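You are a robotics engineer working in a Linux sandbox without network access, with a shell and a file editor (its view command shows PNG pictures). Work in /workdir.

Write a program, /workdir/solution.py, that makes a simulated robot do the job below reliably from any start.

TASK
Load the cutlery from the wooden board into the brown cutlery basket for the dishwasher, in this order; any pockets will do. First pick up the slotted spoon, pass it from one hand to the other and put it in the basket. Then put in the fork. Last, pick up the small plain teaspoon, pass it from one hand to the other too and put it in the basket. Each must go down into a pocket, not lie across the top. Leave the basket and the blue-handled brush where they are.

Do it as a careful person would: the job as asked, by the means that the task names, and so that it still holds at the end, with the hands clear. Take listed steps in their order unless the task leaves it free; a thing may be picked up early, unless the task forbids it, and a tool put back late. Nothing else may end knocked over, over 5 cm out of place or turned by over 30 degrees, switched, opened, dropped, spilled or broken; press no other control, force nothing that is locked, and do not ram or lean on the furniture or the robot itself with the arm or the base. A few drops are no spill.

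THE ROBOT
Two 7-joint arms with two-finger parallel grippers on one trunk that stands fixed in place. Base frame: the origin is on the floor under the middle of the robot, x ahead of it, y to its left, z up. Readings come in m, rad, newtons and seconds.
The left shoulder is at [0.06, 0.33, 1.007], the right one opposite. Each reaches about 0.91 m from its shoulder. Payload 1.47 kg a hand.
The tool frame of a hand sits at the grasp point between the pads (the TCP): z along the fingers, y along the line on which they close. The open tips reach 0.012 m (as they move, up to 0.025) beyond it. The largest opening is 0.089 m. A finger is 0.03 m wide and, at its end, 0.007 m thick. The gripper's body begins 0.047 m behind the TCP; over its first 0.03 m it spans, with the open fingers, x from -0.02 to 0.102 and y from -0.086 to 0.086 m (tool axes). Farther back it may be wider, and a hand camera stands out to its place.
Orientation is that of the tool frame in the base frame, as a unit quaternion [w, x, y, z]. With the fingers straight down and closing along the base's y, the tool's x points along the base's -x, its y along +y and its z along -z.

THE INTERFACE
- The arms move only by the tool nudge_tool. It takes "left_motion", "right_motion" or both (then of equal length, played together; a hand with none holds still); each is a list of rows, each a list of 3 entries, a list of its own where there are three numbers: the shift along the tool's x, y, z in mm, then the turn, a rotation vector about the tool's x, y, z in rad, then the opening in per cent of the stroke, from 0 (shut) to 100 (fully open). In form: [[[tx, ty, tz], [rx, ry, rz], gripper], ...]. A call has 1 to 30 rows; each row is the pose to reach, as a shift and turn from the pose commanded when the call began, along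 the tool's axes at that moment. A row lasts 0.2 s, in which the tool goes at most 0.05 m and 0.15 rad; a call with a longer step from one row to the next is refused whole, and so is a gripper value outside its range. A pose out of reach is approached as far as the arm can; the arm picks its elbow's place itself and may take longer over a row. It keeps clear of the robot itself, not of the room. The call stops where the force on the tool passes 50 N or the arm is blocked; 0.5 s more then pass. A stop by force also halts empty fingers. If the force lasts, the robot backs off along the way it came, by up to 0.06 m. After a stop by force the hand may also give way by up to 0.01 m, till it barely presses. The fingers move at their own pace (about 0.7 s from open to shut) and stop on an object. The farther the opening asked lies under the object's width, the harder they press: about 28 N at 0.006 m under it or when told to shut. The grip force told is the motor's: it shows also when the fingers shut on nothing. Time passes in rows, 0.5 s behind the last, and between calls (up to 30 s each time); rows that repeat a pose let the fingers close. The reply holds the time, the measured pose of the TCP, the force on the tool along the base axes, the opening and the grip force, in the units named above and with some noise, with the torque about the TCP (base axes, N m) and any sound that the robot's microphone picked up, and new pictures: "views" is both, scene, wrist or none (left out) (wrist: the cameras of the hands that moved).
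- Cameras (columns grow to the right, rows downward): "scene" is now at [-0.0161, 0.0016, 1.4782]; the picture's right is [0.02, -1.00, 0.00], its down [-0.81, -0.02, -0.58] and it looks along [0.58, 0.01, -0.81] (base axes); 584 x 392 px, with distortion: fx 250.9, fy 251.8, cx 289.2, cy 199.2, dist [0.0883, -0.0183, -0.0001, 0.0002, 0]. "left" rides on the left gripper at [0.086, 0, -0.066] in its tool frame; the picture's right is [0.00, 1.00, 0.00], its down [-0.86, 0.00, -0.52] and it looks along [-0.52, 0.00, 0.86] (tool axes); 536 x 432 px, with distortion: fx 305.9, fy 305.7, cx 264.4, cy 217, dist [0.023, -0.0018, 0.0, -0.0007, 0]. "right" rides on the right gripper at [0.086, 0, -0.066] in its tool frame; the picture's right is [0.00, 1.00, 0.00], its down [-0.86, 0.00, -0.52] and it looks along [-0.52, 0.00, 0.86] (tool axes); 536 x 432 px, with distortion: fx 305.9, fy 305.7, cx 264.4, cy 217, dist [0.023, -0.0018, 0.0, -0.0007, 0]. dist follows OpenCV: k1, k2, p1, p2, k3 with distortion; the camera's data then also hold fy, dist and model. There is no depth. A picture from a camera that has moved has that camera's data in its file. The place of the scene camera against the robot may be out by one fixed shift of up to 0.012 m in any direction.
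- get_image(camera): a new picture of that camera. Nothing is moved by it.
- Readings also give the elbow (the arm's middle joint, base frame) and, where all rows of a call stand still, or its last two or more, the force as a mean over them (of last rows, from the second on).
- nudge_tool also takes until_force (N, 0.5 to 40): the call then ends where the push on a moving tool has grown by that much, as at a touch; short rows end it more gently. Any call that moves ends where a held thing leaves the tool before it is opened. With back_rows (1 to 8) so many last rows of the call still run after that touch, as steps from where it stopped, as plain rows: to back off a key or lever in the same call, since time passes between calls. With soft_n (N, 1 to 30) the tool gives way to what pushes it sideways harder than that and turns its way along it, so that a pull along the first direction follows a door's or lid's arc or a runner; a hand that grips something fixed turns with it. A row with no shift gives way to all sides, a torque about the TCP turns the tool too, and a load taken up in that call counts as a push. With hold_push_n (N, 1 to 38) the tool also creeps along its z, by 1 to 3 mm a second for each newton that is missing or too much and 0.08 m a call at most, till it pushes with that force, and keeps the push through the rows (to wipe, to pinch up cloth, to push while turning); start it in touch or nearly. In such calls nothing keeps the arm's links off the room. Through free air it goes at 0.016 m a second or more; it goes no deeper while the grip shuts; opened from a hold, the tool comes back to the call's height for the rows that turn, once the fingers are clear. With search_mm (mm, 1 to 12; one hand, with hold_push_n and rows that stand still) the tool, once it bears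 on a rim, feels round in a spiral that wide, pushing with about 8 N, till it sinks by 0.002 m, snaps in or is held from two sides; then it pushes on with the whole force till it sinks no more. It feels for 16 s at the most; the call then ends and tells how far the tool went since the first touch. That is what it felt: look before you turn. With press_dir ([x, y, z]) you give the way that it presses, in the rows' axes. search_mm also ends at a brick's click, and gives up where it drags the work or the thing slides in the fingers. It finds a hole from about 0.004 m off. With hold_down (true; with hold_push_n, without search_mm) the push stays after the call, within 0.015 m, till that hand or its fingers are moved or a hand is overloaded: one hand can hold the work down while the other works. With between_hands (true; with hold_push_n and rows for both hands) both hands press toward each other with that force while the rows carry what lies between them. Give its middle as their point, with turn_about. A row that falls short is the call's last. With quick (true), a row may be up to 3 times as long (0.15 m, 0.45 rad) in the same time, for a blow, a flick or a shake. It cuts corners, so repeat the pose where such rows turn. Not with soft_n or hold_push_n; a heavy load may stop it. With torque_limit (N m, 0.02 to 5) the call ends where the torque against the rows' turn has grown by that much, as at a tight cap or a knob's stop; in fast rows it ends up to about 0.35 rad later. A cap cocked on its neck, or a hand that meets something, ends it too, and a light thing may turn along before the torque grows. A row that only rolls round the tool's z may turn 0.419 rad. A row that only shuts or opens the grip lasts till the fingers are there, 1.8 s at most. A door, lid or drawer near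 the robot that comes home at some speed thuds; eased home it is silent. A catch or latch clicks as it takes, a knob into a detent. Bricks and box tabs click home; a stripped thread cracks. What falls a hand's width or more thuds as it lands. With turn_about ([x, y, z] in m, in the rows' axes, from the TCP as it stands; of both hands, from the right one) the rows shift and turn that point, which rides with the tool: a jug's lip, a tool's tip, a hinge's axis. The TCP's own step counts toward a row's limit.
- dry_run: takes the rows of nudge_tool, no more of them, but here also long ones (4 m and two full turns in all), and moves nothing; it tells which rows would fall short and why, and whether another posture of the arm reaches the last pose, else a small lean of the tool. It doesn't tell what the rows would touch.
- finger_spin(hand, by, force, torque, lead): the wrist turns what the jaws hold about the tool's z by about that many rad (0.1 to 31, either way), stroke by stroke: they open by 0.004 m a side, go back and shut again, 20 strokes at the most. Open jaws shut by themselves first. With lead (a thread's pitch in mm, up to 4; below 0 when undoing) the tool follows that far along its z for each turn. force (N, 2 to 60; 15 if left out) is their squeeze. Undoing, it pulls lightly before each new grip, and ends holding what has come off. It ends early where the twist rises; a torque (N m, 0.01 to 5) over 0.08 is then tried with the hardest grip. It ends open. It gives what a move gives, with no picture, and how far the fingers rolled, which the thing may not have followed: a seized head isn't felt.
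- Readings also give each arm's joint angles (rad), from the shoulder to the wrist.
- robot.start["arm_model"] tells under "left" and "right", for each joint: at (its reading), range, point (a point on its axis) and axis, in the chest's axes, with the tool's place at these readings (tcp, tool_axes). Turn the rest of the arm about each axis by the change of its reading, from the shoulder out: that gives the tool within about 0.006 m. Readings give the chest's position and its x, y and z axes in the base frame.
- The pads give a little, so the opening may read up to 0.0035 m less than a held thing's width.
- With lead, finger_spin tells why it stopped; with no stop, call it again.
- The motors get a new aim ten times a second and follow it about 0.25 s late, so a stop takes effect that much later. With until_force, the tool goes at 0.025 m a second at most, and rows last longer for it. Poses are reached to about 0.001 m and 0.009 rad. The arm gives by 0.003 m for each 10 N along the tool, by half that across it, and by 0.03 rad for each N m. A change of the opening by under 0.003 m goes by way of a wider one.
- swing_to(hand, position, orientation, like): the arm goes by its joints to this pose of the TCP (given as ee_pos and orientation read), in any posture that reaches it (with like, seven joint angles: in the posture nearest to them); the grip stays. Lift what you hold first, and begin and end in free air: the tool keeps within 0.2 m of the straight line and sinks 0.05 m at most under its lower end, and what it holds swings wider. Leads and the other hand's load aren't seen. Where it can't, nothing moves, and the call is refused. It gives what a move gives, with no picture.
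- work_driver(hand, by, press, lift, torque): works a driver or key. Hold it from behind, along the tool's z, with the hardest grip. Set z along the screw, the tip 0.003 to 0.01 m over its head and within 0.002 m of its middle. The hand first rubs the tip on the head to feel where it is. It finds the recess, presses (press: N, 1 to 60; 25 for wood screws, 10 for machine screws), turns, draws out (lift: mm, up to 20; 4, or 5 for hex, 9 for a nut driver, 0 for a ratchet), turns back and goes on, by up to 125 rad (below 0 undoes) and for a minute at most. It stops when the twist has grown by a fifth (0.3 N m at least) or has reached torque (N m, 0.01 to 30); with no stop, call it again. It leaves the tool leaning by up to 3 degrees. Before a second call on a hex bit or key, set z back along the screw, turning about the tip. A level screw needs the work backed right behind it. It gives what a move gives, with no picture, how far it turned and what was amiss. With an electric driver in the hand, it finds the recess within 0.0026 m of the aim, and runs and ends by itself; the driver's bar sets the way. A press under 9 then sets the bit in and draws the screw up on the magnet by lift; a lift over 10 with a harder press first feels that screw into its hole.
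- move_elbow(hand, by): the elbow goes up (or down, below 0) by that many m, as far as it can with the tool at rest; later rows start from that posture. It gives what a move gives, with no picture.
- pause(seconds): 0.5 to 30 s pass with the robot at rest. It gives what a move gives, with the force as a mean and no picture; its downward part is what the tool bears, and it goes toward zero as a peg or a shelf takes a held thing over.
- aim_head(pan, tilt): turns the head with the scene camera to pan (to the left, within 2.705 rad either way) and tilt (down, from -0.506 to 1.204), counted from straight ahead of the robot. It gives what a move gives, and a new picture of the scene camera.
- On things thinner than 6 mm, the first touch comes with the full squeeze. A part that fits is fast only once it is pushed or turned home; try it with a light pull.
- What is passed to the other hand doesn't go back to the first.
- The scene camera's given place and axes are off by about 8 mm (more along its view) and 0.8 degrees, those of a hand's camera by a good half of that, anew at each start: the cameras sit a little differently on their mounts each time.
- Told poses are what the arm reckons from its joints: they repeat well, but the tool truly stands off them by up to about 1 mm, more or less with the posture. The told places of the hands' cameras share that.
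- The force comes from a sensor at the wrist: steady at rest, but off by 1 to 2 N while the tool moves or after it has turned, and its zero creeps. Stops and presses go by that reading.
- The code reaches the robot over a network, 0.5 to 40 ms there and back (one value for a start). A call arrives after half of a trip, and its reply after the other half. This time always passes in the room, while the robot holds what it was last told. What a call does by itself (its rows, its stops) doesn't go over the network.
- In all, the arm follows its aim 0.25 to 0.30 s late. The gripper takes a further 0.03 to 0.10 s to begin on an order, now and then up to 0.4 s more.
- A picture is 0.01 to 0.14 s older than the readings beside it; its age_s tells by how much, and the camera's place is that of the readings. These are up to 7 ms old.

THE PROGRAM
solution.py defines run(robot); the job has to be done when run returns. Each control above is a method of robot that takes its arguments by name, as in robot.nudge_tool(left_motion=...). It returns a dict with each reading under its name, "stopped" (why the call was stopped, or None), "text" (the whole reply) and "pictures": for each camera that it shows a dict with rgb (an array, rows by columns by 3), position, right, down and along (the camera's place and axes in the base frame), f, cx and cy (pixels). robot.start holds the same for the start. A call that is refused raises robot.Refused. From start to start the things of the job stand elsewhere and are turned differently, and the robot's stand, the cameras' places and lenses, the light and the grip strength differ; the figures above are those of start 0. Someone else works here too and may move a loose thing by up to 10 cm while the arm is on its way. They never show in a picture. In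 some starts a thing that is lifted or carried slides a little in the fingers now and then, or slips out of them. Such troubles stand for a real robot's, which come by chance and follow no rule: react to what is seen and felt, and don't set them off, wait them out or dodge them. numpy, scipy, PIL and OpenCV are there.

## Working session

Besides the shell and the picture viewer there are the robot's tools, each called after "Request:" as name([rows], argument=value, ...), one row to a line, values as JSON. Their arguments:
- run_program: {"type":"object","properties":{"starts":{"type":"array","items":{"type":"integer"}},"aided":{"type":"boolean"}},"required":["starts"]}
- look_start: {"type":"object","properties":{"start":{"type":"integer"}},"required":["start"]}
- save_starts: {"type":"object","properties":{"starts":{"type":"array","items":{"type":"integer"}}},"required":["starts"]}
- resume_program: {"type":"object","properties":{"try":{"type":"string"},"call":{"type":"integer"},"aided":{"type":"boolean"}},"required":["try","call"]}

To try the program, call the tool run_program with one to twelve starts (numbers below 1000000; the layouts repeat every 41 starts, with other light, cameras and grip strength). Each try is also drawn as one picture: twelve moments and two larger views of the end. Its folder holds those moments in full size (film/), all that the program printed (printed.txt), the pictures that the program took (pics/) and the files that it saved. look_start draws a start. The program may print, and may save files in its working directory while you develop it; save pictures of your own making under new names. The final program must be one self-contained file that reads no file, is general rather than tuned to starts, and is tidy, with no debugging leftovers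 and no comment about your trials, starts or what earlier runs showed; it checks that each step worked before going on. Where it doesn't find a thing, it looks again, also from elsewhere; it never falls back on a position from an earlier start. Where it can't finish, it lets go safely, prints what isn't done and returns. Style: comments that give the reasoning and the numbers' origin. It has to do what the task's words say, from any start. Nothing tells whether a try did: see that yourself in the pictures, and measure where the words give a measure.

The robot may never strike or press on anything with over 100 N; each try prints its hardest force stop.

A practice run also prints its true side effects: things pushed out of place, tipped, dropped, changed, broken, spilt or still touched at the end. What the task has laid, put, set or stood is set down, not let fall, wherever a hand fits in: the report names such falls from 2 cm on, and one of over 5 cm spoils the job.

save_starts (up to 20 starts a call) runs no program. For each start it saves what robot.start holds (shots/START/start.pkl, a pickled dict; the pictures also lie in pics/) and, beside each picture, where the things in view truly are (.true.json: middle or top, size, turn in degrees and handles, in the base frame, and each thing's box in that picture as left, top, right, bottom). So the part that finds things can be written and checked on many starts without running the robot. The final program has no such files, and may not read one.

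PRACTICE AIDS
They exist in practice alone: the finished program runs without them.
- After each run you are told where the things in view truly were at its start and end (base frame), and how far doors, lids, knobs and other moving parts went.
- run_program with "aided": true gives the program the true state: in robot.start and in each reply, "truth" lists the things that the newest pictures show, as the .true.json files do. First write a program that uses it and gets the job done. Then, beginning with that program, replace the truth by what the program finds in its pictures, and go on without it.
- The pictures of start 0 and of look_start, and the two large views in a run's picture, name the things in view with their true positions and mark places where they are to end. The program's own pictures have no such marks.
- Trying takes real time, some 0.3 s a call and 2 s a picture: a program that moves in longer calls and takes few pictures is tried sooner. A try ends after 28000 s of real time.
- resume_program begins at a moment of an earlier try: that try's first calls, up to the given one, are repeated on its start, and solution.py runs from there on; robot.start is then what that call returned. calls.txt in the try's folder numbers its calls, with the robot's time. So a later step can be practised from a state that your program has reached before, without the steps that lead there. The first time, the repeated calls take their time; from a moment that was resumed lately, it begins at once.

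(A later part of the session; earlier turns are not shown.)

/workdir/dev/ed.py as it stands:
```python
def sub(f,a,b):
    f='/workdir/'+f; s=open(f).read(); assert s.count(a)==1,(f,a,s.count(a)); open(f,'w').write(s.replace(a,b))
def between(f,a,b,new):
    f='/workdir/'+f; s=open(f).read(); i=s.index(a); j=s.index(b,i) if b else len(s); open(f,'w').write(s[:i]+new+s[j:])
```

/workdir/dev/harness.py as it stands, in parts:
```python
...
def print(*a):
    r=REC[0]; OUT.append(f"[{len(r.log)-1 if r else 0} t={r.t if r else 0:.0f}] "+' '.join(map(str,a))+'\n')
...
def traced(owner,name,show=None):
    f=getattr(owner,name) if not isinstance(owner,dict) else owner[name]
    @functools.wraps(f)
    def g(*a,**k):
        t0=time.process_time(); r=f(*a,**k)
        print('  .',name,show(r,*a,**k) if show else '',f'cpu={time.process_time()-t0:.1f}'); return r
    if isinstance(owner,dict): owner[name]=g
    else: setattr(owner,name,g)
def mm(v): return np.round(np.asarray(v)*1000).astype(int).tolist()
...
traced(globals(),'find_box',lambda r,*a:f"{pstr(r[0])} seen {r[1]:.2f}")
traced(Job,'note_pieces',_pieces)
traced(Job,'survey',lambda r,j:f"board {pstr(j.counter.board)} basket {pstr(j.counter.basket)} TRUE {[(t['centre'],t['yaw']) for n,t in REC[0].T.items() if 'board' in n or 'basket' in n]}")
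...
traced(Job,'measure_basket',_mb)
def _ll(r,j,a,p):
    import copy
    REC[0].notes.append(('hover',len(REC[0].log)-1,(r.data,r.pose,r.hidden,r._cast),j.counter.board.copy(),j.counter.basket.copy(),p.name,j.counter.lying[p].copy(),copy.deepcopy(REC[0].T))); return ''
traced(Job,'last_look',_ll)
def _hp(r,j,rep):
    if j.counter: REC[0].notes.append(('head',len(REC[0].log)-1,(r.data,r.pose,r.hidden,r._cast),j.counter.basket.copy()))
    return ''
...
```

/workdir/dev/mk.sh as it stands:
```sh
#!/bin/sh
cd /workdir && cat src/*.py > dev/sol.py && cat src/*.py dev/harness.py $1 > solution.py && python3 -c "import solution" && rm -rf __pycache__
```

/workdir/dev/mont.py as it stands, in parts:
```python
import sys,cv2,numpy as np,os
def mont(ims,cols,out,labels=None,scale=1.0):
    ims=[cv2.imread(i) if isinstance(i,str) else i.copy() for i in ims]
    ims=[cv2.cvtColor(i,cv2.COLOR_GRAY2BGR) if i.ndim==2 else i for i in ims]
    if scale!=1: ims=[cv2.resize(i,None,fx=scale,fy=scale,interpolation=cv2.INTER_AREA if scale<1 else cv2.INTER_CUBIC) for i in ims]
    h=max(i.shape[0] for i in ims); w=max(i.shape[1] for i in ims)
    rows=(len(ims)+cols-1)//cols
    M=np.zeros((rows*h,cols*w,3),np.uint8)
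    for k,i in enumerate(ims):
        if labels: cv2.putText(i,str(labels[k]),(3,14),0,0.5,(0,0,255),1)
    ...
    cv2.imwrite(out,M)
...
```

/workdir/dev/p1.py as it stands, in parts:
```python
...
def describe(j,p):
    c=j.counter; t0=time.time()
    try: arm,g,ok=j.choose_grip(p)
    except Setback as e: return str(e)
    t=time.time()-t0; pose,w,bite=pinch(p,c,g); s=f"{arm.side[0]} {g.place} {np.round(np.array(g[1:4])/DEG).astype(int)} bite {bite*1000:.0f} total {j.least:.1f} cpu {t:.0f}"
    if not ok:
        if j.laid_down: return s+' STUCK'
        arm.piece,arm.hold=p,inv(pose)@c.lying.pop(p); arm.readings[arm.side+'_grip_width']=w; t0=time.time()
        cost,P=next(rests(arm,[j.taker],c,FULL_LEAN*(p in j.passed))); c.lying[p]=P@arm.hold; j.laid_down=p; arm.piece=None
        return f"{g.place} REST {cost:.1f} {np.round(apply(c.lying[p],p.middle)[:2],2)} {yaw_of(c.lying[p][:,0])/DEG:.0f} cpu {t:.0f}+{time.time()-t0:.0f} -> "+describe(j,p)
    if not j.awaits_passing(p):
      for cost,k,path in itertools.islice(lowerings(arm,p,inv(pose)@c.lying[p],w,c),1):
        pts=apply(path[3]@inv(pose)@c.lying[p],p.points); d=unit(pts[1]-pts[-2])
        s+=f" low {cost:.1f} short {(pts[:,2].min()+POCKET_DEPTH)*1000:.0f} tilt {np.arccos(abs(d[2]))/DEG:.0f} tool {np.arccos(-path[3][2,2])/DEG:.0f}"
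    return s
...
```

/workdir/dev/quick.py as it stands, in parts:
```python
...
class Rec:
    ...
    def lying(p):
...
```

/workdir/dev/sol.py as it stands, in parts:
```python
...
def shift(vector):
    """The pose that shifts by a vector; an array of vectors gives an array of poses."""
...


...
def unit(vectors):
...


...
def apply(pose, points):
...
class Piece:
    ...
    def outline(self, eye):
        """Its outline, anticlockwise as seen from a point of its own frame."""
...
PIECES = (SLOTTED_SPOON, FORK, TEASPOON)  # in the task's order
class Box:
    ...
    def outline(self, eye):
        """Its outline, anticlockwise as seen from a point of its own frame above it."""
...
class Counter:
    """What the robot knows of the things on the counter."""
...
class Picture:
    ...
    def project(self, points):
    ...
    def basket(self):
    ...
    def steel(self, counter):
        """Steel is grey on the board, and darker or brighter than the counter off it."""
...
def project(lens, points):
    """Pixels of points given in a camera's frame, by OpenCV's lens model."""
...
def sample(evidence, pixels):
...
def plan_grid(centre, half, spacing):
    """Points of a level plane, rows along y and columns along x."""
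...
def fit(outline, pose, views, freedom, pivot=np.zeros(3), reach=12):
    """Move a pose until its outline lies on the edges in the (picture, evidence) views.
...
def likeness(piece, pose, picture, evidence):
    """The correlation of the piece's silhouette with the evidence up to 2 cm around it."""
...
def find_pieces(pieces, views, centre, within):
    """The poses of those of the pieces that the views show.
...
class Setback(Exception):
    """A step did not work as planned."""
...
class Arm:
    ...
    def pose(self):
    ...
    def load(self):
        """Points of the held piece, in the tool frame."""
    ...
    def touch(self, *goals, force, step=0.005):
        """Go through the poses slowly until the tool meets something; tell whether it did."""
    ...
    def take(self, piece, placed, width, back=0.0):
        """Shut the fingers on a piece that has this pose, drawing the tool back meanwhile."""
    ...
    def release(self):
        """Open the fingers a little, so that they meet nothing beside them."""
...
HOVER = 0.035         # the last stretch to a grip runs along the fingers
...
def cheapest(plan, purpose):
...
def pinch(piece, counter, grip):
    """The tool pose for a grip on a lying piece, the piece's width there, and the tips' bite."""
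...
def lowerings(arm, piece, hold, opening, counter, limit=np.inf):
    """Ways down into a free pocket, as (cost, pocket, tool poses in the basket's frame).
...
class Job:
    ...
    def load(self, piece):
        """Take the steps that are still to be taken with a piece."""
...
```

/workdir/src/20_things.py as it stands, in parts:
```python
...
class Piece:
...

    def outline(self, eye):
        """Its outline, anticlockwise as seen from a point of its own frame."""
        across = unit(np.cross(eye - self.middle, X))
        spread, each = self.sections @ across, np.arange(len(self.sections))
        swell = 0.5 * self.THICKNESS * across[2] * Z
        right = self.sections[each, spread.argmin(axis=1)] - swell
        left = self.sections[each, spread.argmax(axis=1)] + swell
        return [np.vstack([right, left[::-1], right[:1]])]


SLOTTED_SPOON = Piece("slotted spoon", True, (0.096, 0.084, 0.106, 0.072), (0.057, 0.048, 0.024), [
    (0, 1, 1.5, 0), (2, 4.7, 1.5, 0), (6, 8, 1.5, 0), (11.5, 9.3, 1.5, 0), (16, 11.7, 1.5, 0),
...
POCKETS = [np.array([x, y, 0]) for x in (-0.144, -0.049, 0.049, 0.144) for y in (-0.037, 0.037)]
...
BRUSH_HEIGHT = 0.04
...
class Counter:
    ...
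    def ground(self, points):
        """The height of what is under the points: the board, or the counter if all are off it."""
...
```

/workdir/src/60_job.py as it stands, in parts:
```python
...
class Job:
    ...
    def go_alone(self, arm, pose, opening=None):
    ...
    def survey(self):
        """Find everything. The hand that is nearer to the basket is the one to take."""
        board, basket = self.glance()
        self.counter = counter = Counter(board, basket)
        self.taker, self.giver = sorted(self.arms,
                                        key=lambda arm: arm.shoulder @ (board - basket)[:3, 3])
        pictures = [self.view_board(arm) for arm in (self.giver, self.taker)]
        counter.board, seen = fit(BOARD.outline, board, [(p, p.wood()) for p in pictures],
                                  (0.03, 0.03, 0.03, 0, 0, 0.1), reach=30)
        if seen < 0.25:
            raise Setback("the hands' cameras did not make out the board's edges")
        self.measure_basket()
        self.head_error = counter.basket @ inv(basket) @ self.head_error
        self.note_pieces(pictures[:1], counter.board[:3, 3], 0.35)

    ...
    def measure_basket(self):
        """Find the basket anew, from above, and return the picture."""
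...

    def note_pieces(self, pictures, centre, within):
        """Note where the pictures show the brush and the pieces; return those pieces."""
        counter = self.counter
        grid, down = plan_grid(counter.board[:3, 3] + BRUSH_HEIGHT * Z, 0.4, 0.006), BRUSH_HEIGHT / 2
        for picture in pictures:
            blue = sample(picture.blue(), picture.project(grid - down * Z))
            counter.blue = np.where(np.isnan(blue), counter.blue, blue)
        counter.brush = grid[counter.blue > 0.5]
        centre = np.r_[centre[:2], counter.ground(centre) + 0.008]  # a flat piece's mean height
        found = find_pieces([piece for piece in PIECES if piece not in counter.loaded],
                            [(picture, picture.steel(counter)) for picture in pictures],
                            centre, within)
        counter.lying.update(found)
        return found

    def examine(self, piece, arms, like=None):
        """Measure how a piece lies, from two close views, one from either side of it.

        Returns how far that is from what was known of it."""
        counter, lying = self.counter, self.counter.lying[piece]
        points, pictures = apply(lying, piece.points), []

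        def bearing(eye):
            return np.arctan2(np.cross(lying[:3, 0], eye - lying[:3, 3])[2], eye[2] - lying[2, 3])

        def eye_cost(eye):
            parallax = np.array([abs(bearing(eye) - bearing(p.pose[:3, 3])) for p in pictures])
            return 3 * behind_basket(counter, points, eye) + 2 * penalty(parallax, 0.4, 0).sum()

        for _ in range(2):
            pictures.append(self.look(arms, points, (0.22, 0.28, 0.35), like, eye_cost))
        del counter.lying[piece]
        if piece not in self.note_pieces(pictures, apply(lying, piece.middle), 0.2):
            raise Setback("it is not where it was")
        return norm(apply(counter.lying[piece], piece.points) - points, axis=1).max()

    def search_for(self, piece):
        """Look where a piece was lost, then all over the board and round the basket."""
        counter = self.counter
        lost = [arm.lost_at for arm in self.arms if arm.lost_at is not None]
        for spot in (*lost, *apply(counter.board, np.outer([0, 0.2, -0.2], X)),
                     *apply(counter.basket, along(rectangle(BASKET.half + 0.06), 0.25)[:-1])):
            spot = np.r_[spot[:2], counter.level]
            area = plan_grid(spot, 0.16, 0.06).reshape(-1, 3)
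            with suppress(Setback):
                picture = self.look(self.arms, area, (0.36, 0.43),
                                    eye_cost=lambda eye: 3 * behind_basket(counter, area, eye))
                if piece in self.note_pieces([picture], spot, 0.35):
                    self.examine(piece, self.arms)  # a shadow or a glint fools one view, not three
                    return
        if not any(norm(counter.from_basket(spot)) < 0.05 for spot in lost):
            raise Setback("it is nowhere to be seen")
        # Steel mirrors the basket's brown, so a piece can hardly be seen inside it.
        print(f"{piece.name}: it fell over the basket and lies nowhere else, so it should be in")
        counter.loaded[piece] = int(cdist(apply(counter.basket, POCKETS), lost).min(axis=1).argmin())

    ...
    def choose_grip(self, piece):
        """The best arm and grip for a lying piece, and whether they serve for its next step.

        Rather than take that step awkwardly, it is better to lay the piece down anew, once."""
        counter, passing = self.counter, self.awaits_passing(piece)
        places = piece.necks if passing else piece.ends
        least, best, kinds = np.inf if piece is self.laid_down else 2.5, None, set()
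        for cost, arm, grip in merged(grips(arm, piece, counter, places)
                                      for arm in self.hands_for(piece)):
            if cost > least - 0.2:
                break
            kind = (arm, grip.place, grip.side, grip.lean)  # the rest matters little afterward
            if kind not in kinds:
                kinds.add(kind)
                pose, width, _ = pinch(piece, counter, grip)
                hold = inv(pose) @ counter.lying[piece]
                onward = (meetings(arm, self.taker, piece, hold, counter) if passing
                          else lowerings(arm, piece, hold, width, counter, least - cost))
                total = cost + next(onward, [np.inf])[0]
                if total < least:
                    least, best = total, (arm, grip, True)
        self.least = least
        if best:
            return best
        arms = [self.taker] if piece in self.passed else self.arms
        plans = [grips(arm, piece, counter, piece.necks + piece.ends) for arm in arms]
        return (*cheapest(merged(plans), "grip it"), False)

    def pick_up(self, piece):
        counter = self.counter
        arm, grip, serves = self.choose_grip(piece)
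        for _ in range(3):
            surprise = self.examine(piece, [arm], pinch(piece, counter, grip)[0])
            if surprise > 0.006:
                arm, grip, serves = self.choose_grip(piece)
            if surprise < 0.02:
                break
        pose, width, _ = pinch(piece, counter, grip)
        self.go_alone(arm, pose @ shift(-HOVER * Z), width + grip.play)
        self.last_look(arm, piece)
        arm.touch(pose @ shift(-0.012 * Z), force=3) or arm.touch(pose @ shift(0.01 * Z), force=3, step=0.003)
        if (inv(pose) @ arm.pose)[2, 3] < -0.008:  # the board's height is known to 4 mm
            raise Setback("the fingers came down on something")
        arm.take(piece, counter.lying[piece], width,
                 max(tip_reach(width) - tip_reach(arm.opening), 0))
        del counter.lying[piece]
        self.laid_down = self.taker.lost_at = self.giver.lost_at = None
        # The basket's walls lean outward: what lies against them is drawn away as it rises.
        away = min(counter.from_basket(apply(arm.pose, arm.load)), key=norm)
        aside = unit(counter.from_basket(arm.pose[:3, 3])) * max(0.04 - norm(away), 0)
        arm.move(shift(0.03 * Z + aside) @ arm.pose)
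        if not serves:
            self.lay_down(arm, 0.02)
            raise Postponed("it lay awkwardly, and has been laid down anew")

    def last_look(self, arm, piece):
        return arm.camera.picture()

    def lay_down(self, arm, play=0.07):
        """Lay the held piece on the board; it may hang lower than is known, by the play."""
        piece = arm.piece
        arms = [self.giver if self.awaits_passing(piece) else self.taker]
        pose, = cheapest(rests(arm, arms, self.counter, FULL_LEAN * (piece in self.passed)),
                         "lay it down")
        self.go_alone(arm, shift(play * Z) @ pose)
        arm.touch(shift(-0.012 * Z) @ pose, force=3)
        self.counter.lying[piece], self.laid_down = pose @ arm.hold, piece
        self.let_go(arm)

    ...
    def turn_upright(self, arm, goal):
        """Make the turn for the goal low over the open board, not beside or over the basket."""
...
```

```bash
cd /workdir; cut -c1-230 runs/016_start14/out.txt | grep -v "touch\|head_picture" | tail -70
```

```text
[7 t=14]   . find_box [701, -162, 909] yaw 89.6 seen 1.00 cpu=0.3
[7 t=14]   . find_box [640, 434, 1025] yaw 112.3 seen 1.00 cpu=0.1
[24 t=37]   . find_box [633, 434, 1000] yaw 112.9 seen 0.99 cpu=0.1
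[24 t=37]   . measure_basket  cpu=0.3
[24 t=37]   . note_pieces views 1 | teas [674, -171, 886] yaw 1 pitch -0 roll -180 err [1, -1, -1] 1 tilt 0 | fork [509, 24, 886] yaw -74 pitch -0 roll 0 err [-1, -1, -4] 0 tilt 0 | slot [678, -113, 887] yaw -175 pitch -0 roll -0 
[24 t=37]   . survey board [694, -161, 878] yaw 90.2 basket [633, 434, 999] yaw 112.9 TRUE [([0.633, 0.431, 0.934], 22.0), ([0.693, -0.16, 0.874], -90.0)] cpu=4.1
[24 t=37]   . choose_grip right place 0.096 side/lean/cant [180.0, 12.0, 0.0] play 0.018 cpu=0.1
[32 t=49]   . note_pieces views 2 | teas [673, -169, 891] yaw 0 pitch -0 roll 0 err [0, 1, 4] 0 tilt 0 | slot [679, -111, 886] yaw -175 pitch -1 roll 0 err [0, 0, -4] -0 tilt 0 cpu=2.6
[35 t=54]   . last_look  cpu=0.0
[38 t=59]   . take right slotted spoon w=10.9 at [681, -111, 909] cpu=0.0
[46 t=76]   . take left slotted spoon w=2.7 at [633, 20, 1044] cpu=0.0
[48 t=78]   . pass_over  cpu=0.2
[52 t=86] slotted spoon: it slipped out of the left hand
[59 t=98]   . note_pieces views 1 | fork [509, 24, 886] yaw -74 pitch -0 roll -0 err [-1, -1, -4] -0 tilt 0 | teas [675, -173, 886] yaw 0 pitch 0 roll -0 err [2, -3, -1] 0 tilt 0 | slot [577, 89, 887] yaw -44 pitch -0 roll 0 err [
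[67 t=114]   . note_pieces views 2 | fork [512, 26, 893] yaw -74 pitch 1 roll 1 err [2, 1, 3] 0 tilt 0 | slot [577, 91, 889] yaw -45 pitch 0 roll -2 err [-1, 0, 0] 0 tilt 0 cpu=2.5
[67 t=114]   . choose_grip left place 0.024 side/lean/cant [0.0, 12.0, 0.0] play 0.018 cpu=2.1
[73 t=124]   . note_pieces views 2 | fork [512, 26, 888] yaw -73 pitch 0 roll 0 err [2, 1, -2] 1 tilt 0 | slot [578, 92, 885] yaw -44 pitch -1 roll 1 err [0, 1, -4] 1 tilt 0 cpu=2.5
[73 t=124]   . choose_grip left place 0.024 side/lean/cant [0.0, 0.0, 0.0] play 0.018 cpu=2.5
[76 t=132]   . last_look  cpu=0.1
[79 t=137] slotted spoon: the left hand shut on nothing
[81 t=139]   . choose_grip left place 0.024 side/lean/cant [0.0, 0.0, 0.0] play 0.018 cpu=2.8
[87 t=146]   . note_pieces views 2 | fork [513, 26, 889] yaw -73 pitch 0 roll 0 err [3, 1, -1] 1 tilt 0 | slot [573, 85, 886] yaw -38 pitch -1 roll 1 err [1, 2, -4] 1 tilt 0 cpu=2.9
[87 t=146]   . choose_grip left place 0.024 side/lean/cant [0.0, 12.0, 0.0] play 0.009 cpu=2.7
[90 t=155]   . last_look  cpu=0.0
[93 t=160] slotted spoon: the left hand shut on nothing
[95 t=162]   . choose_grip left place 0.024 side/lean/cant [0.0, 12.0, 0.0] play 0.009 cpu=2.6
[101 t=168]   . note_pieces views 2 | slot [568, 74, 886] yaw -34 pitch -1 roll 1 err [1, 1, -4] 1 tilt 0 | fork [512, 26, 888] yaw -73 pitch 0 roll 1 err [2, 1, -2] 1 tilt 0 cpu=2.7
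[101 t=168]   . choose_grip left place 0.048 side/lean/cant [0.0, 12.0, 0.0] play 0.018 cpu=2.2
[104 t=177]   . last_look  cpu=0.0
[107 t=182]   . take left slotted spoon w=17.5 at [533, 98, 908] cpu=0.0
[110 t=188]   . turn_upright  cpu=0.1
[112 t=192] slotted spoon: it slipped out of the left hand
[119 t=204]   . note_pieces views 1 | teas [673, -171, 886] yaw 1 pitch -0 roll -0 err [0, -1, -1] 1 tilt 0 | fork [508, 24, 886] yaw -74 pitch -0 roll -0 err [-2, -1, -4] 0 tilt 0 cpu=2.6
[124 t=216]   . note_pieces views 1 | fork [512, 25, 886] yaw -74 pitch -0 roll -0 err [2, 0, -4] 0 tilt 0 | teas [678, -170, 886] yaw 1 pitch -0 roll 0 err [5, 0, -1] 1 tilt 0 cpu=2.9
[129 t=228]   . note_pieces views 1 | teas [672, -169, 886] yaw 1 pitch -0 roll -0 err [-1, 1, -1] 1 tilt 0 | fork [843, -547, 886] yaw -86 pitch 0 roll 90 err [333, -572, -4] -12 tilt 0 cpu=2.7
[134 t=239]   . note_pieces views 1 cpu=1.3
[137 t=243]   . note_pieces views 1 cpu=1.3
[140 t=247]   . note_pieces views 1 | teas [760, 770, 874] yaw 5 pitch 0 roll 90 err [87, 940, -13] 5 tilt 0 cpu=2.7
[143 t=252]   . note_pieces views 1 | teas [575, 774, 874] yaw 9 pitch -0 roll 180 err [-98, 944, -13] 9 tilt 0 cpu=2.2
[146 t=257]   . note_pieces views 1 cpu=1.5
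[149 t=262]   . note_pieces views 1 | fork [510, 18, 875] yaw -74 pitch 0 roll -0 err [0, -7, -15] 0 tilt 0 | slot [398, 121, 874] yaw -97 pitch 0 roll -90 err [-264, -169, -82] 78 tilt 66 cpu=2.9
[155 t=269]   . note_pieces views 2 | fork [510, 28, 886] yaw -73 pitch -2 roll 1 err [0, 3, -4] 1 tilt 0 cpu=2.5
[161 t=282]   . note_pieces views 1 | fork [507, 23, 875] yaw -74 pitch -0 roll -0 err [-3, -2, -15] -0 tilt 0 cpu=2.4
[161 t=282] slotted spoon: it fell over the basket and lies nowhere else, so it should be in
[166 t=292]   . find_box [633, 433, 1002] yaw 112.9 seen 0.97 cpu=0.1
[166 t=292]   . measure_basket  cpu=0.5
[166 t=292] slotted spoon: in the basket
[166 t=292] fork: found no way to grip it
[166 t=292] fork: found no way to grip it
[166 t=292] fork: found no way to grip it
[166 t=292] fork: found no way to grip it
[166 t=292] fork: found no way to grip it
[166 t=292] fork: found no way to grip it
[166 t=292] fork: found no way to grip it
[166 t=292] fork: found no way to grip it
[166 t=292] fork: found no way to grip it
[166 t=292] fork: found no way to grip it
[166 t=292] fork: found no way to grip it
[166 t=292] fork: found no way to grip it
[168 t=309] Not done: loading the fork, the teaspoon
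[168 t=309] END cpu 80
```

View /workdir/runs/016_start14/film.png

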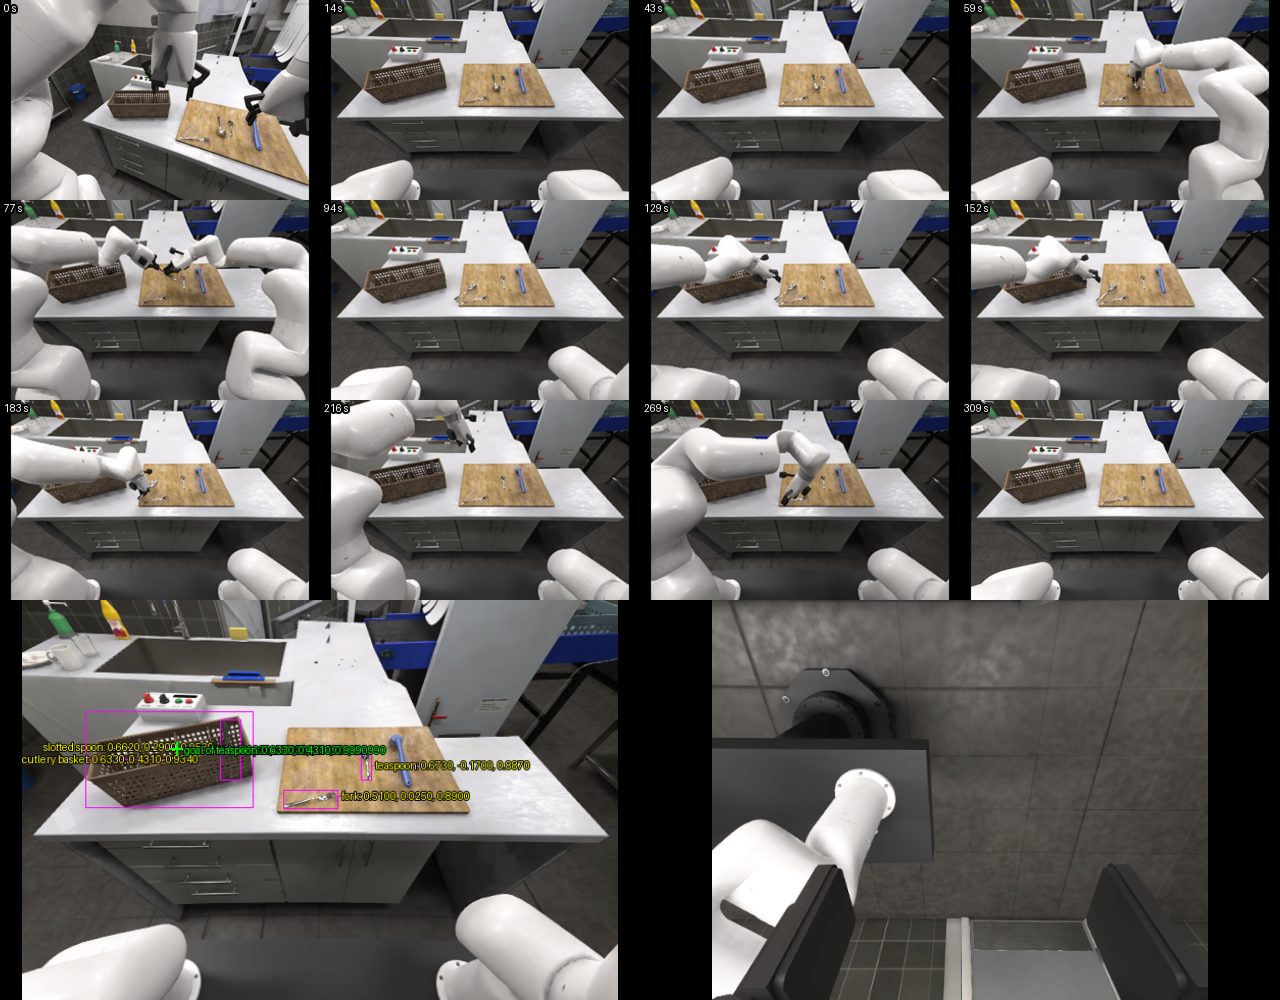

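```bash
cd /workdir/dev; cat t4.py | head -20; cat > h1.py <<'EOF'
from t4 import *
import glob,sys
from mont import mont
ims=[]
for d in sorted(glob.glob('../runs/01[4-9]_start*'))+sorted(glob.glob('../runs/0[2-9]?_start*')):
    if len(sys.argv)>1 and not any(a in d for a in sys.argv[1:]): continue
    try: L,N=pickle.load(open(d+'/log.pkl','rb'))
    except Exception: continue
    for n in N:
        if n[0]!='hover': continue
        _,call,(data,pose,hidden,cast),board,basket,name,lying,T=n
        p=Picture(data,pose,cast); p.hidden=hidden; c=Counter(board,basket)
        piece=[q for q in PIECES if q.name==name][0]
        ev=p.steel(c)
        P,ag=fit(piece.outline,lying,[(p,ev)],(0.01,0.01,0,0,0,0.1),piece.middle,reach=20)
        t=T.get(name); m=apply(lying,piece.middle)
        print(d[8:],call,name[:4],f"like0 {likeness(piece,lying,p,ev):.2f} like1 {likeness(piece,P,p,ev):.2f} ag {ag:.2f} moved",np.round(1000*(inv(lying)@P@np.r_[piece.middle,1])[:3]-1000*piece.middle)[:2],round(1000*norm(apply(P,piece.points)-apply(lying,piece.points),axis=1).max(),1),'shown',round(np.isfinite(sample(ev,p.project(apply(lying,piece.points))[None])).mean(),2),'true',t and np.round(1000*(t['centre']-m)[:2]))
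        im=data['rgb'][...,::-1].copy()
        for q in p.project(apply(lying,piece.outline(apply(inv(lying),pose[:3,3]))[0])): cv2.circle(im,(int(q[0]),int(q[1])),1,(0,255,0),-1)
        ims.append(im)
mont(ims[:24],6,'../tmp/m.png',None,0.45)
EOF
python3 h1.py
```

```text
from t3 import *
import pickle
np.set_printoptions(suppress=True,linewidth=200)
def toolpose(r,h):
    w,x,y,z=r[h+'_orientation']; P=shift(r[h+'_ee_pos']); P[:3,:3]=Rotation.from_quat([x,y,z,w]).as_matrix(); return P
def vec(P): return np.r_[P[:3,3]*1000,turn_of(P)/DEG].round(1)
if __name__=='__main__':
  L=pickle.load(open('../runs/005_start4/log.pkl','rb')); cal=pickle.load(open('cal4.pkl','rb'))
  rd={}
  for t,r in L:
    rd.update(r)
    for h in ('left','right'):
        if h in r['pictures'] and rd[h+'_grip_width']>0.088 and t in('cal','teaspoon','fork','slotted spoon'):
            d=r['pictures'][h]; C=inv(toolpose(rd,h))@campose(d); Ct=C@shift(cal[h][:3])@turn(cal[h][3:6])
            p=Picture(d,C,np.ones(3))
            P,sc=fit(finger_outline,np.eye(4),[(p,p.dark())],(0.01,0.01,0.01,0.003,0.003,0.003),reach=40)
            Cf=inv(P)@C
            # error at a point 0.1 beyond the tcp
            e=apply(Cf@inv(Ct),[[0,0,0.025],[-0.05,0,0.1]])-[[0,0,0.025],[-0.05,0,0.1]]
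            print(h,vec(C),vec(Cf),round(sc,2),rd[h+'_ee_pos'],rd[h+'_orientation'],d['age_s'],'t' in r)
015_start0 42 slot like0 0.14 like1 0.14 ag 0.02 moved [ 1. -0.] 0.7 shown 1.0 true [ 46. -12.]
015_start0 62 slot like0 0.92 like1 0.92 ag 0.93 moved [0. 0.] 0.4 shown 1.0 true [ 1. -1.]
015_start0 98 fork like0 0.78 like1 0.82 ag 0.68 moved [ 1. -1.] 1.4 shown 0.84 true [ 2. -1.]
015_start0 128 teas like0 0.96 like1 0.96 ag 0.94 moved [0. 0.] 0.2 shown 1.0 true [ 0. -0.]
016_start11 35 slot like0 0.91 like1 0.91 ag 0.98 moved [-0. -0.] 0.4 shown 0.97 true [1. 0.]
016_start11 72 fork like0 0.14 like1 0.14 ag 0.00 moved [0. 0.] 0.0 shown 0.72 true [ -5. -53.]
016_start11 92 fork like0 0.81 like1 0.82 ag 0.80 moved [-1. -1.] 1.0 shown 0.66 true [ 1. -0.]
016_start11 119 teas like0 0.96 like1 0.96 ag 0.95 moved [ 1. -0.] 0.6 shown 1.0 true [ 1. -0.]
016_start11 149 teas like0 0.91 like1 0.91 ag 0.86 moved [0. 0.] 0.5 shown 1.0 true [-0.  0.]
016_start12 36 slot like0 0.87 like1 0.91 ag 0.92 moved [-1. -1.] 1.4 shown 0.97 true [-1.  1.]
016_start12 73 fork like0 0.88 like1 0.88 ag 0.85 moved [1. 0.] 0.9 shown 0.77 true [0. 1.]
016_start12 102 teas like0 0.95 like1 0.96 ag 0.96 moved [ 0. -1.] 0.9 shown 1.0 true [ 0. -0.]
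016_start13 36 slot like0 0.93 like1 0.94 ag 0.90 moved [-1.  0.] 1.4 shown 0.86 true [ 0. -0.]
016_start13 72 fork like0 0.84 like1 0.85 ag 0.93 moved [1. 1.] 1.1 shown 1.0 true [1. 0.]
016_start13 103 teas like0 0.96 like1 0.97 ag 0.97 moved [ 0. -0.] 0.3 shown 1.0 true [-0.  0.]
016_start14 35 slot like0 0.93 like1 0.93 ag 0.92 moved [-1.  0.] 1.4 shown 0.86 true [ 0. -0.]
016_start14 76 slot like0 0.61 like1 0.61 ag 0.47 moved [ 0. -0.] 0.9 shown 0.53 true [-0. -1.]
016_start14 90 slot like0 0.69 like1 0.70 ag 0.62 moved [ 0. -0.] 0.3 shown 0.6 true [-1. -2.]
016_start14 104 slot like0 0.87 like1 0.88 ag 0.84 moved [-1. -0.] 1.3 shown 0.73 true [-1. -1.]
016_start2 35 slot like0 0.89 like1 0.93 ag 0.96 moved [-1. -1.] 1.7 shown 1.0 true [0. 1.]
016_start2 72 fork like0 0.72 like1 0.74 ag 0.93 moved [-2. -0.] 1.8 shown 0.82 true [-0. -1.]
016_start2 98 fork like0 0.91 like1 0.91 ag 0.95 moved [-1. -0.] 1.0 shown 0.85 true [ 1. -1.]
016_start2 127 teas like0 0.96 like1 0.97 ag 0.97 moved [-1.  0.] 1.0 shown 1.0 true [-0.  1.]
016_start42 36 slot like0 0.93 like1 0.94 ag 0.88 moved [ 1. -0.] 1.5 shown 0.8 true [-1. -1.]
016_start42 62 slot like0 0.93 like1 0.93 ag 0.91 moved [-1.  0.] 0.7 shown 0.86 true [-2. -1.]
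016_start42 100 fork like0 0.62 like1 0.69 ag 0.96 moved [-3. -2.] 3.2 shown 0.97 true [ 1. -1.]
016_start42 130 teas like0 0.95 like1 0.96 ag 0.93 moved [-0. -0.] 0.8 shown 1.0 true [-2. -1.]
016_start42 163 teas like0 0.89 like1 0.94 ag 0.81 moved [-2. -1.] 2.5 shown 1.0 true [-1.  2.]
016_start42 194 teas like0 0.81 like1 0.91 ag 0.82 moved [-2. -2.] 2.8 shown 1.0 true [-1.  1.]
016_start42 239 teas like0 0.87 like1 0.90 ag 0.86 moved [ 1. -1.] 1.5 shown 1.0 true [-2. -0.]
016_start42 257 teas like0 0.91 like1 0.92 ag 0.93 moved [ 1. -0.] 1.3 shown 1.0 true [-2. -1.]
016_start42 287 teas like0 0.75 like1 0.86 ag 0.80 moved [-0. -2.] 1.9 shown 0.96 true [-3. -1.]
016_start42 311 teas like0 0.87 like1 0.89 ag 0.87 moved [-0. -1.] 0.9 shown 1.0 true [-1. -2.]
016_start42 343 teas like0 0.94 like1 0.95 ag 0.91 moved [-1.  0.] 0.6 shown 1.0 true [-1. -0.]
016_start42 361 teas like0 0.89 like1 0.90 ag 0.93 moved [ 0. -1.] 1.1 shown 1.0 true [-1. -0.]
016_start7 36 slot like0 0.84 like1 0.84 ag 0.79 moved [ 0. -0.] 0.3 shown 0.74 true [-0.  1.]
016_start7 77 slot like0 0.90 like1 0.90 ag 0.91 moved [0. 0.] 0.5 shown 0.98 true [-0.  0.]
016_start7 112 slot like0 0.91 like1 0.91 ag 0.95 moved [0. 0.] 0.5 shown 1.0 true [1. 1.]
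016_start7 147 fork like0 0.88 like1 0.93 ag 0.96 moved [ 0. -1.] 0.9 shown 0.77 true [1. 0.]
016_start7 224 teas like0 0.96 like1 0.96 ag 0.96 moved [1. 0.] 0.9 shown 1.0 true [0. 1.]
016_start7 255 teas like0 0.92 like1 0.92 ag 0.84 moved [-2.  0.] 2.0 shown 1.0 true [-0.  2.]
016_start8 37 slot like0 0.90 like1 0.92 ag 0.98 moved [ 1. -0.] 1.3 shown 0.87 true [ 2. -1.]
016_start8 72 fork like0 0.72 like1 0.74 ag 0.77 moved [0. 1.] 1.2 shown 0.62 true [ 0. -1.]
016_start8 101 teas like0 0.95 like1 0.96 ag 0.97 moved [ 0. -1.] 0.7 shown 1.0 true [ 0. -1.]
```

```bash
cd /workdir/dev; cat > /tmp/e.py <<'EOF'
import sys; sys.path.insert(0,'/workdir/dev')
from ed import *
J='src/60_job.py'
sub('src/20_things.py','(0.057, 0.048, 0.024), [','(0.057, 0.048, 0.066), [')
between(J,'    def note_pieces','    def examine','''    def spot_pieces(self, pictures, centre, within):
        """Note where the pictures show the brush, and return the poses of the pieces in them."""
        counter = self.counter
        grid = plan_grid(counter.board[:3, 3] + BRUSH_HEIGHT * Z, 0.4, 0.006)
        for picture in pictures:
            blue = sample(picture.blue(), picture.project(grid - BRUSH_HEIGHT / 2 * Z))
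            counter.blue = np.where(np.isnan(blue), counter.blue, blue)
        counter.brush = grid[counter.blue > 0.5]
        centre = np.r_[centre[:2], counter.ground(centre) + 0.008]  # a flat piece's mean height
        return find_pieces([piece for piece in PIECES if piece not in counter.loaded],
                           [(picture, picture.steel(counter)) for picture in pictures],
                           centre, within)

''')
sub(J,'        self.note_pieces(pictures[:1], counter.board[:3, 3], 0.35)','        counter.lying = self.spot_pieces(pictures[:1], counter.board[:3, 3], 0.35)')
sub(J,'''        if piece not in self.note_pieces(pictures, apply(lying, piece.middle), 0.2):
            raise''','''        counter.lying.update(self.spot_pieces(pictures, apply(lying, piece.middle), 0.2))
        if piece not in counter.lying:
            raise''')
sub(J,'''                if piece in self.note_pieces([picture], spot, 0.35):
                    self.examine''','''                found = self.spot_pieces([picture], spot, 0.35)
                if piece in found:
                    counter.lying[piece] = found[piece]
                    self.examine''')
sub(J,'        self.least = least\n','')
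between(J,'    def pick_up','        arm.take(piece, counter.lying','''    def still_lies(self, piece, arm):
        """Whether the hand's camera shows the piece as it was measured: somebody may have moved
        it while the hand was on its way. The fit's own scatter is under 4 mm."""
        known, picture = self.counter.lying[piece], arm.camera.picture()
        view = picture, picture.steel(self.counter)
        pose, _ = fit(piece.outline, known, [view], (0.01, 0.01, 0, 0, 0, 0.1), piece.middle, 20)
        return likeness(piece, pose, *view) > 0.6 and piece.distance(pose, known) < 0.005

    def line_up(self, piece):
        """Measure a piece, choose a grip and bring the hand to just short of it."""
        counter = self.counter
        try:
            arm, grip, serves = self.choose_grip(piece)
        except Setback:
            del counter.lying[piece]  # it may not lie as was thought, so look for it afresh
            raise
        for attempt in range(4):
            surprise = self.examine(piece, [arm], pinch(piece, counter, grip)[0])
            if surprise > 0.006:
                arm, grip, serves = self.choose_grip(piece)
            if surprise < 0.02:  # or else the views were aimed amiss
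                pose, width, _ = pinch(piece, counter, grip)
                self.go_alone(arm, pose @ shift(-HOVER * Z), width + grip.play)
                if self.still_lies(piece, arm) or attempt >= 2:  # the fingers may be hiding it
                    return arm, grip, serves
        raise Setback("it lay differently at every look")

    def pick_up(self, piece):
        counter = self.counter
        arm, grip, serves = self.line_up(piece)
        pose, width, _ = pinch(piece, counter, grip)
        if not arm.touch(pose @ shift(-0.012 * Z), force=3):
            arm.touch(pose @ shift(0.01 * Z), force=3, step=0.003)
        if (inv(pose) @ arm.pose)[2, 3] < -0.008:  # the board's height is known to 4 mm
            raise Setback("the fingers came down on something")
''')
between(J,'    def last_look','    def lay_down','')
sub(J,'        return norm(apply(counter.lying[piece], piece.points) - points, axis=1).max()','        return piece.distance(counter.lying[piece], lying)')
sub('src/20_things.py','''    def outline(self, eye):
        """Its outline, anticlockwise as seen from a point of its own frame."""''','''    def distance(self, pose, other):
        """How far apart two poses of it are, where they differ most."""
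        return norm(apply(pose - other, self.points), axis=1).max()

    def outline(self, eye):
        """Its outline, anticlockwise as seen from a point of its own frame."""''')
H='dev/harness.py'
sub(H,"traced(Job,'note_pieces',_pieces)","traced(Job,'spot_pieces',_pieces)")
between(H,'def _ll(','def _hp(',"traced(Job,'still_lies',lambda r,*a:str(r))\n")
sub('dev/p1.py',' total {j.least:.1f}','')
EOF
python3 /tmp/e.py
cat > x_drop.py <<'EOF'

# dev: drop each piece over the basket, to see how such falls end
def _put(s,arm):
    c,piece=s.counter,arm.piece
    rng=np.random.default_rng(int(REC[0].t*1000))
    pocket,path=cheapest(lowerings(arm,piece,arm.hold,arm.opening,c),'lower')
    over=(c.basket@path)[0]
    s.turn_upright(arm,over)
    d=unit((arm.pose-over)[:3,3]*[1,1,0])
    g=shift(d*rng.uniform(0.015,0.06)+np.cross(Z,d)*rng.uniform(-0.03,0.03)+Z*rng.uniform(0,0.04))@over
    s.go_alone(arm,g); arm.release(); arm.lost_at=arm.pose[:3,3]
    s.robot.pause(seconds=1.0)
    s.measure_basket(); s.robot.get_image(camera='scene')
    t=REC[0].T[piece.name]; print('DROP',piece.name,'foot',mm(apply(inv(c.basket)@g@inv(over)@c.basket,POCKETS[pocket])),'ends',mm(apply(inv(c.basket),t['centre'])),t['tilt'])
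    c.loaded[piece]=pocket
Job.put_in=_put
EOF
sh mk.sh dev/x_drop.py
```

```text
(no output)
```

Request:
run_program(starts=[3], aided=true)

```text
start 3: the program ran to its end; ended at 410 s after 273 calls; force stops 0; side effects: slotted spoon was dropped, not set down; fork was dropped, not set down; teaspoon was dropped, not set down; slotted spoon was let fall 17 cm into its place; fork was let fall 25 cm into its place; teaspoon was let fall 16 cm into its place; picture: runs/017_start3/film.png
truly, at the start (base frame, m): slotted spoon middle [0.587, -0.244, 0.89], turned 153.0 degrees; cutlery basket middle [0.585, 0.101, 0.934], turned 79.0 degrees; fork middle [0.641, -0.099, 0.89], turned -6.0 degrees; teaspoon middle [0.62, -0.359, 0.887], turned 0.0 degrees
truly, at the end (base frame, m): slotted spoon middle [0.535, 0.138, 0.949], turned 37.0 degrees; cutlery basket middle [0.585, 0.101, 0.934], turned 79.0 degrees; fork middle [0.539, -0.024, 0.878], turned -158.0 degrees; teaspoon middle [0.442, 0.078, 0.937], turned 73.0 degrees
truly, parts that move: right bench cupboard door turns from 0 (shut) to 108 (open) degrees: 0 at the start, 0 to 0 on the way, 0 at the end; left bench cupboard door turns from 0 (shut) to 108 (open) degrees: 0 at the start, 0 to 0 on the way, 0 at the end
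```

```bash
cd /workdir; python3 dev/sum.py 017; grep -n "still_lies" runs/017_start3/out.txt
```

```text
017_start3 [273 t=410] END cpu 50 in 3 maxerr 2 R096[0,0,0] R0.15[0,12,0] R0.15[180,12,0] R0.15[0,-12,0] R0.15[180,12,0] R072[0,0,0]
      [63 t=106] DROP slotted spoon foot [72, -16, 8] ends [52, -26, -52] 124
      [84 t=140] fork: it slipped out of the right hand 110 139 167
      [205 t=322] DROP fork foot [-60, 91, 16] ends [21, 128, -123] 0
      [225 t=345] teaspoon: it slipped out of the right hand
      [267 t=403] DROP teaspoon foot [108, 61, 1] ends [131, 48, -64] 118
10:[37 t=60]   . still_lies True cpu=0.1
26:[78 t=129]   . still_lies True cpu=0.1
35:[104 t=167]   . still_lies True cpu=0.1
44:[130 t=200]   . still_lies True cpu=0.1
54:[161 t=253]   . still_lies True cpu=0.1
63:[188 t=290]   . still_lies True cpu=0.1
76:[219 t=338]   . still_lies True cpu=0.1
85:[245 t=362]   . still_lies True cpu=0.1
```

Request:
run_program(starts=[4,5,9,15,16,17], aided=true)

```text
start 4: the program ran to its end; ended at 454 s after 267 calls; force stops 0; side effects: slotted spoon was dropped, not set down; fork was dropped, not set down; teaspoon was dropped, not set down; slotted spoon was let fall 19 cm into its place; fork was let fall 17 cm into its place; teaspoon was let fall 18 cm into its place; picture: runs/018_start4/film.png
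truly, at the start (base frame, m): slotted spoon middle [0.49, 0.024, 0.89], turned 0.0 degrees; cutlery basket middle [0.486, 0.518, 0.934], turned 169.0 degrees; fork middle [0.525, 0.099, 0.89], turned 169.0 degrees; teaspoon middle [0.57, -0.096, 0.887], turned 0.0 degrees; large wooden board middle [0.59, -0.086, 0.874], turned -90.0 degrees; dish brush middle [0.59, -0.216, 0.9], turned 0.0 degrees
truly, at the end (base frame, m): slotted spoon middle [0.482, 0.638, 0.955], turned 143.0 degrees; cutlery basket middle [0.486, 0.518, 0.934], turned 169.0 degrees; fork middle [0.519, 0.463, 0.946], turned 77.0 degrees; teaspoon middle [0.503, 0.343, 0.939], turned 179.0 degrees
truly, parts that move: top bench drawer unit drawer slides from 0 (shut) to 475 (open) mm: 0 at the start, 0 to 0 on the way, 0 at the end; left bench cupboard door turns from 0 (shut) to 108 (open) degrees: 0 at the start, 0 to 0 on the way, 0 at the end; red stop button slides from 0 (shut) to 4 (open) mm: -0 at the start, -0 to -0 on the way, -0 at the end; green wash button slides from 0 (shut) to 4 (open) mm: -0 at the start, -0 to -0 on the way, -0 at the end; belt switch turns from 0 (shut) to 50 (open) degrees: 0 at the start, 0 to 0 on the way, 0 at the end; main switch turns from 0 (shut) to 90 (open) degrees: 0 at the start, 0 to 0 on the way, 0 at the end; second bench drawer unit drawer slides from 0 (shut) to 475 (open) mm: 0 at the start, 0 to 0 on the way, 0 at the end; third bench drawer unit drawer slides from 0 (shut) to 475 (open) mm: 0 at the start, 0 to 0 on the way, 0 at the end

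start 5: the program ran to its end; ended at 210 s after 132 calls; force stops 0; side effects: slotted spoon was dropped, not set down; fork was dropped, not set down; teaspoon was dropped, not set down; slotted spoon was let fall 17 cm into its place; fork was let fall 19 cm into its place; teaspoon was let fall 16 cm into its place; picture: runs/018_start5/film.png
truly, at the start (base frame, m): slotted spoon middle [0.655, 0.046, 0.89], turned 176.0 degrees; cutlery basket middle [0.641, 0.602, 0.934], turned -67.0 degrees; fork middle [0.57, 0.202, 0.89], turned 127.0 degrees; teaspoon middle [0.62, -0.024, 0.887], turned 0.0 degrees; large wooden board middle [0.64, -0.014, 0.874], turned -90.0 degrees; dish brush middle [0.64, -0.144, 0.9], turned 0.0 degrees
truly, at the end (base frame, m): slotted spoon middle [0.503, 0.486, 0.956], turned 73.0 degrees; cutlery basket middle [0.641, 0.602, 0.934], turned -67.0 degrees; fork middle [0.646, 0.613, 0.957], turned -78.0 degrees; teaspoon middle [0.456, 0.575, 0.937], turned -46.0 degrees
truly, parts that move: top bench drawer unit drawer slides from 0 (shut) to 475 (open) mm: 0 at the start, 0 to 0 on the way, 0 at the end; second bench drawer unit drawer slides from 0 (shut) to 475 (open) mm: 0 at the start, 0 to 0 on the way, 0 at the end; left bench cupboard door turns from 0 (shut) to 108 (open) degrees: 0 at the start, 0 to 0 on the way, 0 at the end

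start 9: the program ran to its end; ended at 272 s after 168 calls; force stops 0; side effects: slotted spoon was dropped, not set down; fork was dropped, not set down; teaspoon was dropped, not set down; slotted spoon was let fall 20 cm into its place; fork was let fall 20 cm into its place; teaspoon was let fall 20 cm into its place; picture: runs/018_start9/film.png
truly, at the start (base frame, m): slotted spoon middle [0.539, 0.048, 0.89], turned -166.0 degrees; cutlery basket middle [0.541, 0.443, 0.934], turned 83.0 degrees; fork middle [0.401, 0.168, 0.89], turned 89.0 degrees; teaspoon middle [0.57, -0.047, 0.887], turned 0.0 degrees; large wooden board middle [0.59, -0.037, 0.874], turned -90.0 degrees; dish brush middle [0.59, -0.167, 0.9], turned 0.0 degrees
truly, at the end (base frame, m): slotted spoon middle [0.488, 0.49, 0.949], turned -30.0 degrees; cutlery basket middle [0.541, 0.443, 0.934], turned 83.0 degrees; fork middle [0.598, 0.412, 0.946], turned 77.0 degrees; teaspoon middle [0.373, 0.401, 0.933], turned 20.0 degrees
truly, parts that move: top bench drawer unit drawer slides from 0 (shut) to 475 (open) mm: 0 at the start, 0 to 0 on the way, 0 at the end; left bench cupboard door turns from 0 (shut) to 108 (open) degrees: 0 at the start, 0 to 0 on the way, 0 at the end; second bench drawer unit drawer slides from 0 (shut) to 475 (open) mm: 0 at the start, 0 to 0 on the way, 0 at the end

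start 15: the program ran to its end; ended at 199 s after 131 calls; force stops 0; side effects: slotted spoon was dropped, not set down; fork was dropped, not set down; teaspoon was dropped, not set down; slotted spoon was let fall 20 cm into its place; fork was let fall 18 cm into its place; teaspoon was let fall 24 cm into its place; picture: runs/018_start15/film.png
truly, at the start (base frame, m): slotted spoon middle [0.405, -0.124, 0.89], turned -82.0 degrees; cutlery basket middle [0.607, 0.303, 0.934], turned -61.0 degrees; fork middle [0.517, -0.03, 0.89], turned -94.0 degrees; teaspoon middle [0.57, -0.178, 0.887], turned 0.0 degrees; large wooden board middle [0.59, -0.168, 0.874], turned -90.0 degrees
truly, at the end (base frame, m): slotted spoon middle [0.554, 0.245, 0.956], turned -38.0 degrees; cutlery basket middle [0.607, 0.303, 0.934], turned -61.0 degrees; fork middle [0.688, 0.406, 0.944], turned 138.0 degrees; teaspoon middle [0.649, 0.148, 0.875], turned -175.0 degrees
truly, parts that move: top bench drawer unit drawer slides from 0 (shut) to 475 (open) mm: 0 at the start, 0 to 0 on the way, 0 at the end; left bench cupboard door turns from 0 (shut) to 108 (open) degrees: 0 at the start, 0 to 0 on the way, 0 at the end; red stop button slides from 0 (shut) to 4 (open) mm: -0 at the start, -0 to -0 on the way, -0 at the end; green wash button slides from 0 (shut) to 4 (open) mm: -0 at the start, -0 to -0 on the way, -0 at the end; belt switch turns from 0 (shut) to 50 (open) degrees: 0 at the start, 0 to 0 on the way, 0 at the end; main switch turns from 0 (shut) to 90 (open) degrees: 0 at the start, 0 to 0 on the way, 0 at the end

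start 16: the program ran to its end; ended at 391 s after 235 calls; force stops 0; side effects: slotted spoon was dropped, not set down; teaspoon was dropped, not set down; slotted spoon was let fall 21 cm into its place; teaspoon was let fall 17 cm into its place; picture: runs/018_start16/film.png
truly, at the start (base frame, m): slotted spoon middle [0.59, -0.081, 0.89], turned 166.0 degrees; cutlery basket middle [0.606, 0.416, 0.934], turned -23.0 degrees; fork middle [0.422, 0.004, 0.89], turned 91.0 degrees; teaspoon middle [0.537, -0.17, 0.887], turned 0.0 degrees; large wooden board middle [0.557, -0.16, 0.874], turned -90.0 degrees; dish brush middle [0.557, -0.29, 0.9], turned 0.0 degrees
truly, at the end (base frame, m): slotted spoon middle [0.494, 0.293, 0.95], turned 49.0 degrees; cutlery basket middle [0.606, 0.416, 0.934], turned -23.0 degrees; fork middle [0.634, 0.529, 0.956], turned 74.0 degrees; teaspoon middle [0.551, 0.451, 0.942], turned 20.0 degrees
truly, parts that move: left bench cupboard door turns from 0 (shut) to 108 (open) degrees: 0 at the start, 0 to 0 on the way, 0 at the end; top bench drawer unit drawer slides from 0 (shut) to 475 (open) mm: 0 at the start, 0 to 0 on the way, 0 at the end; red stop button slides from 0 (shut) to 4 (open) mm: -0 at the start, -0 to -0 on the way, -0 at the end; green wash button slides from 0 (shut) to 4 (open) mm: -0 at the start, -0 to -0 on the way, -0 at the end; belt switch turns from 0 (shut) to 50 (open) degrees: 0 at the start, 0 to 0 on the way, 0 at the end; main switch turns from 0 (shut) to 90 (open) degrees: 0 at the start, 0 to 0 on the way, 0 at the end; right bench cupboard door turns from 0 (shut) to 108 (open) degrees: 0 at the start, 0 to 0 on the way, 0 at the end

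start 17: the program ran to its end; ended at 419 s after 269 calls; force stops 0; side effects: slotted spoon was dropped, not set down; fork was dropped, not set down; teaspoon was dropped, not set down; slotted spoon was let fall 19 cm into its place; fork was let fall 17 cm into its place; teaspoon was let fall 18 cm into its place; picture: runs/018_start17/film.png
truly, at the start (base frame, m): slotted spoon middle [0.559, -0.055, 0.89], turned 33.0 degrees; cutlery basket middle [0.676, 0.23, 0.934], turned -90.0 degrees; fork middle [0.532, 0.099, 0.89], turned 175.0 degrees; teaspoon middle [0.666, -0.17, 0.887], turned 0.0 degrees
truly, at the end (base frame, m): slotted spoon middle [0.658, 0.213, 0.964], turned -141.0 degrees; cutlery basket middle [0.676, 0.23, 0.934], turned -90.0 degrees; fork middle [0.651, 0.176, 0.957], turned -18.0 degrees; teaspoon middle [0.516, 0.182, 0.927], turned 39.0 degrees
truly, parts that move: left bench cupboard door turns from 0 (shut) to 108 (open) degrees: 0 at the start, 0 to 0 on the way, 0 at the end; top bench drawer unit drawer slides from 0 (shut) to 475 (open) mm: 0 at the start, 0 to 0 on the way, 0 at the end
```

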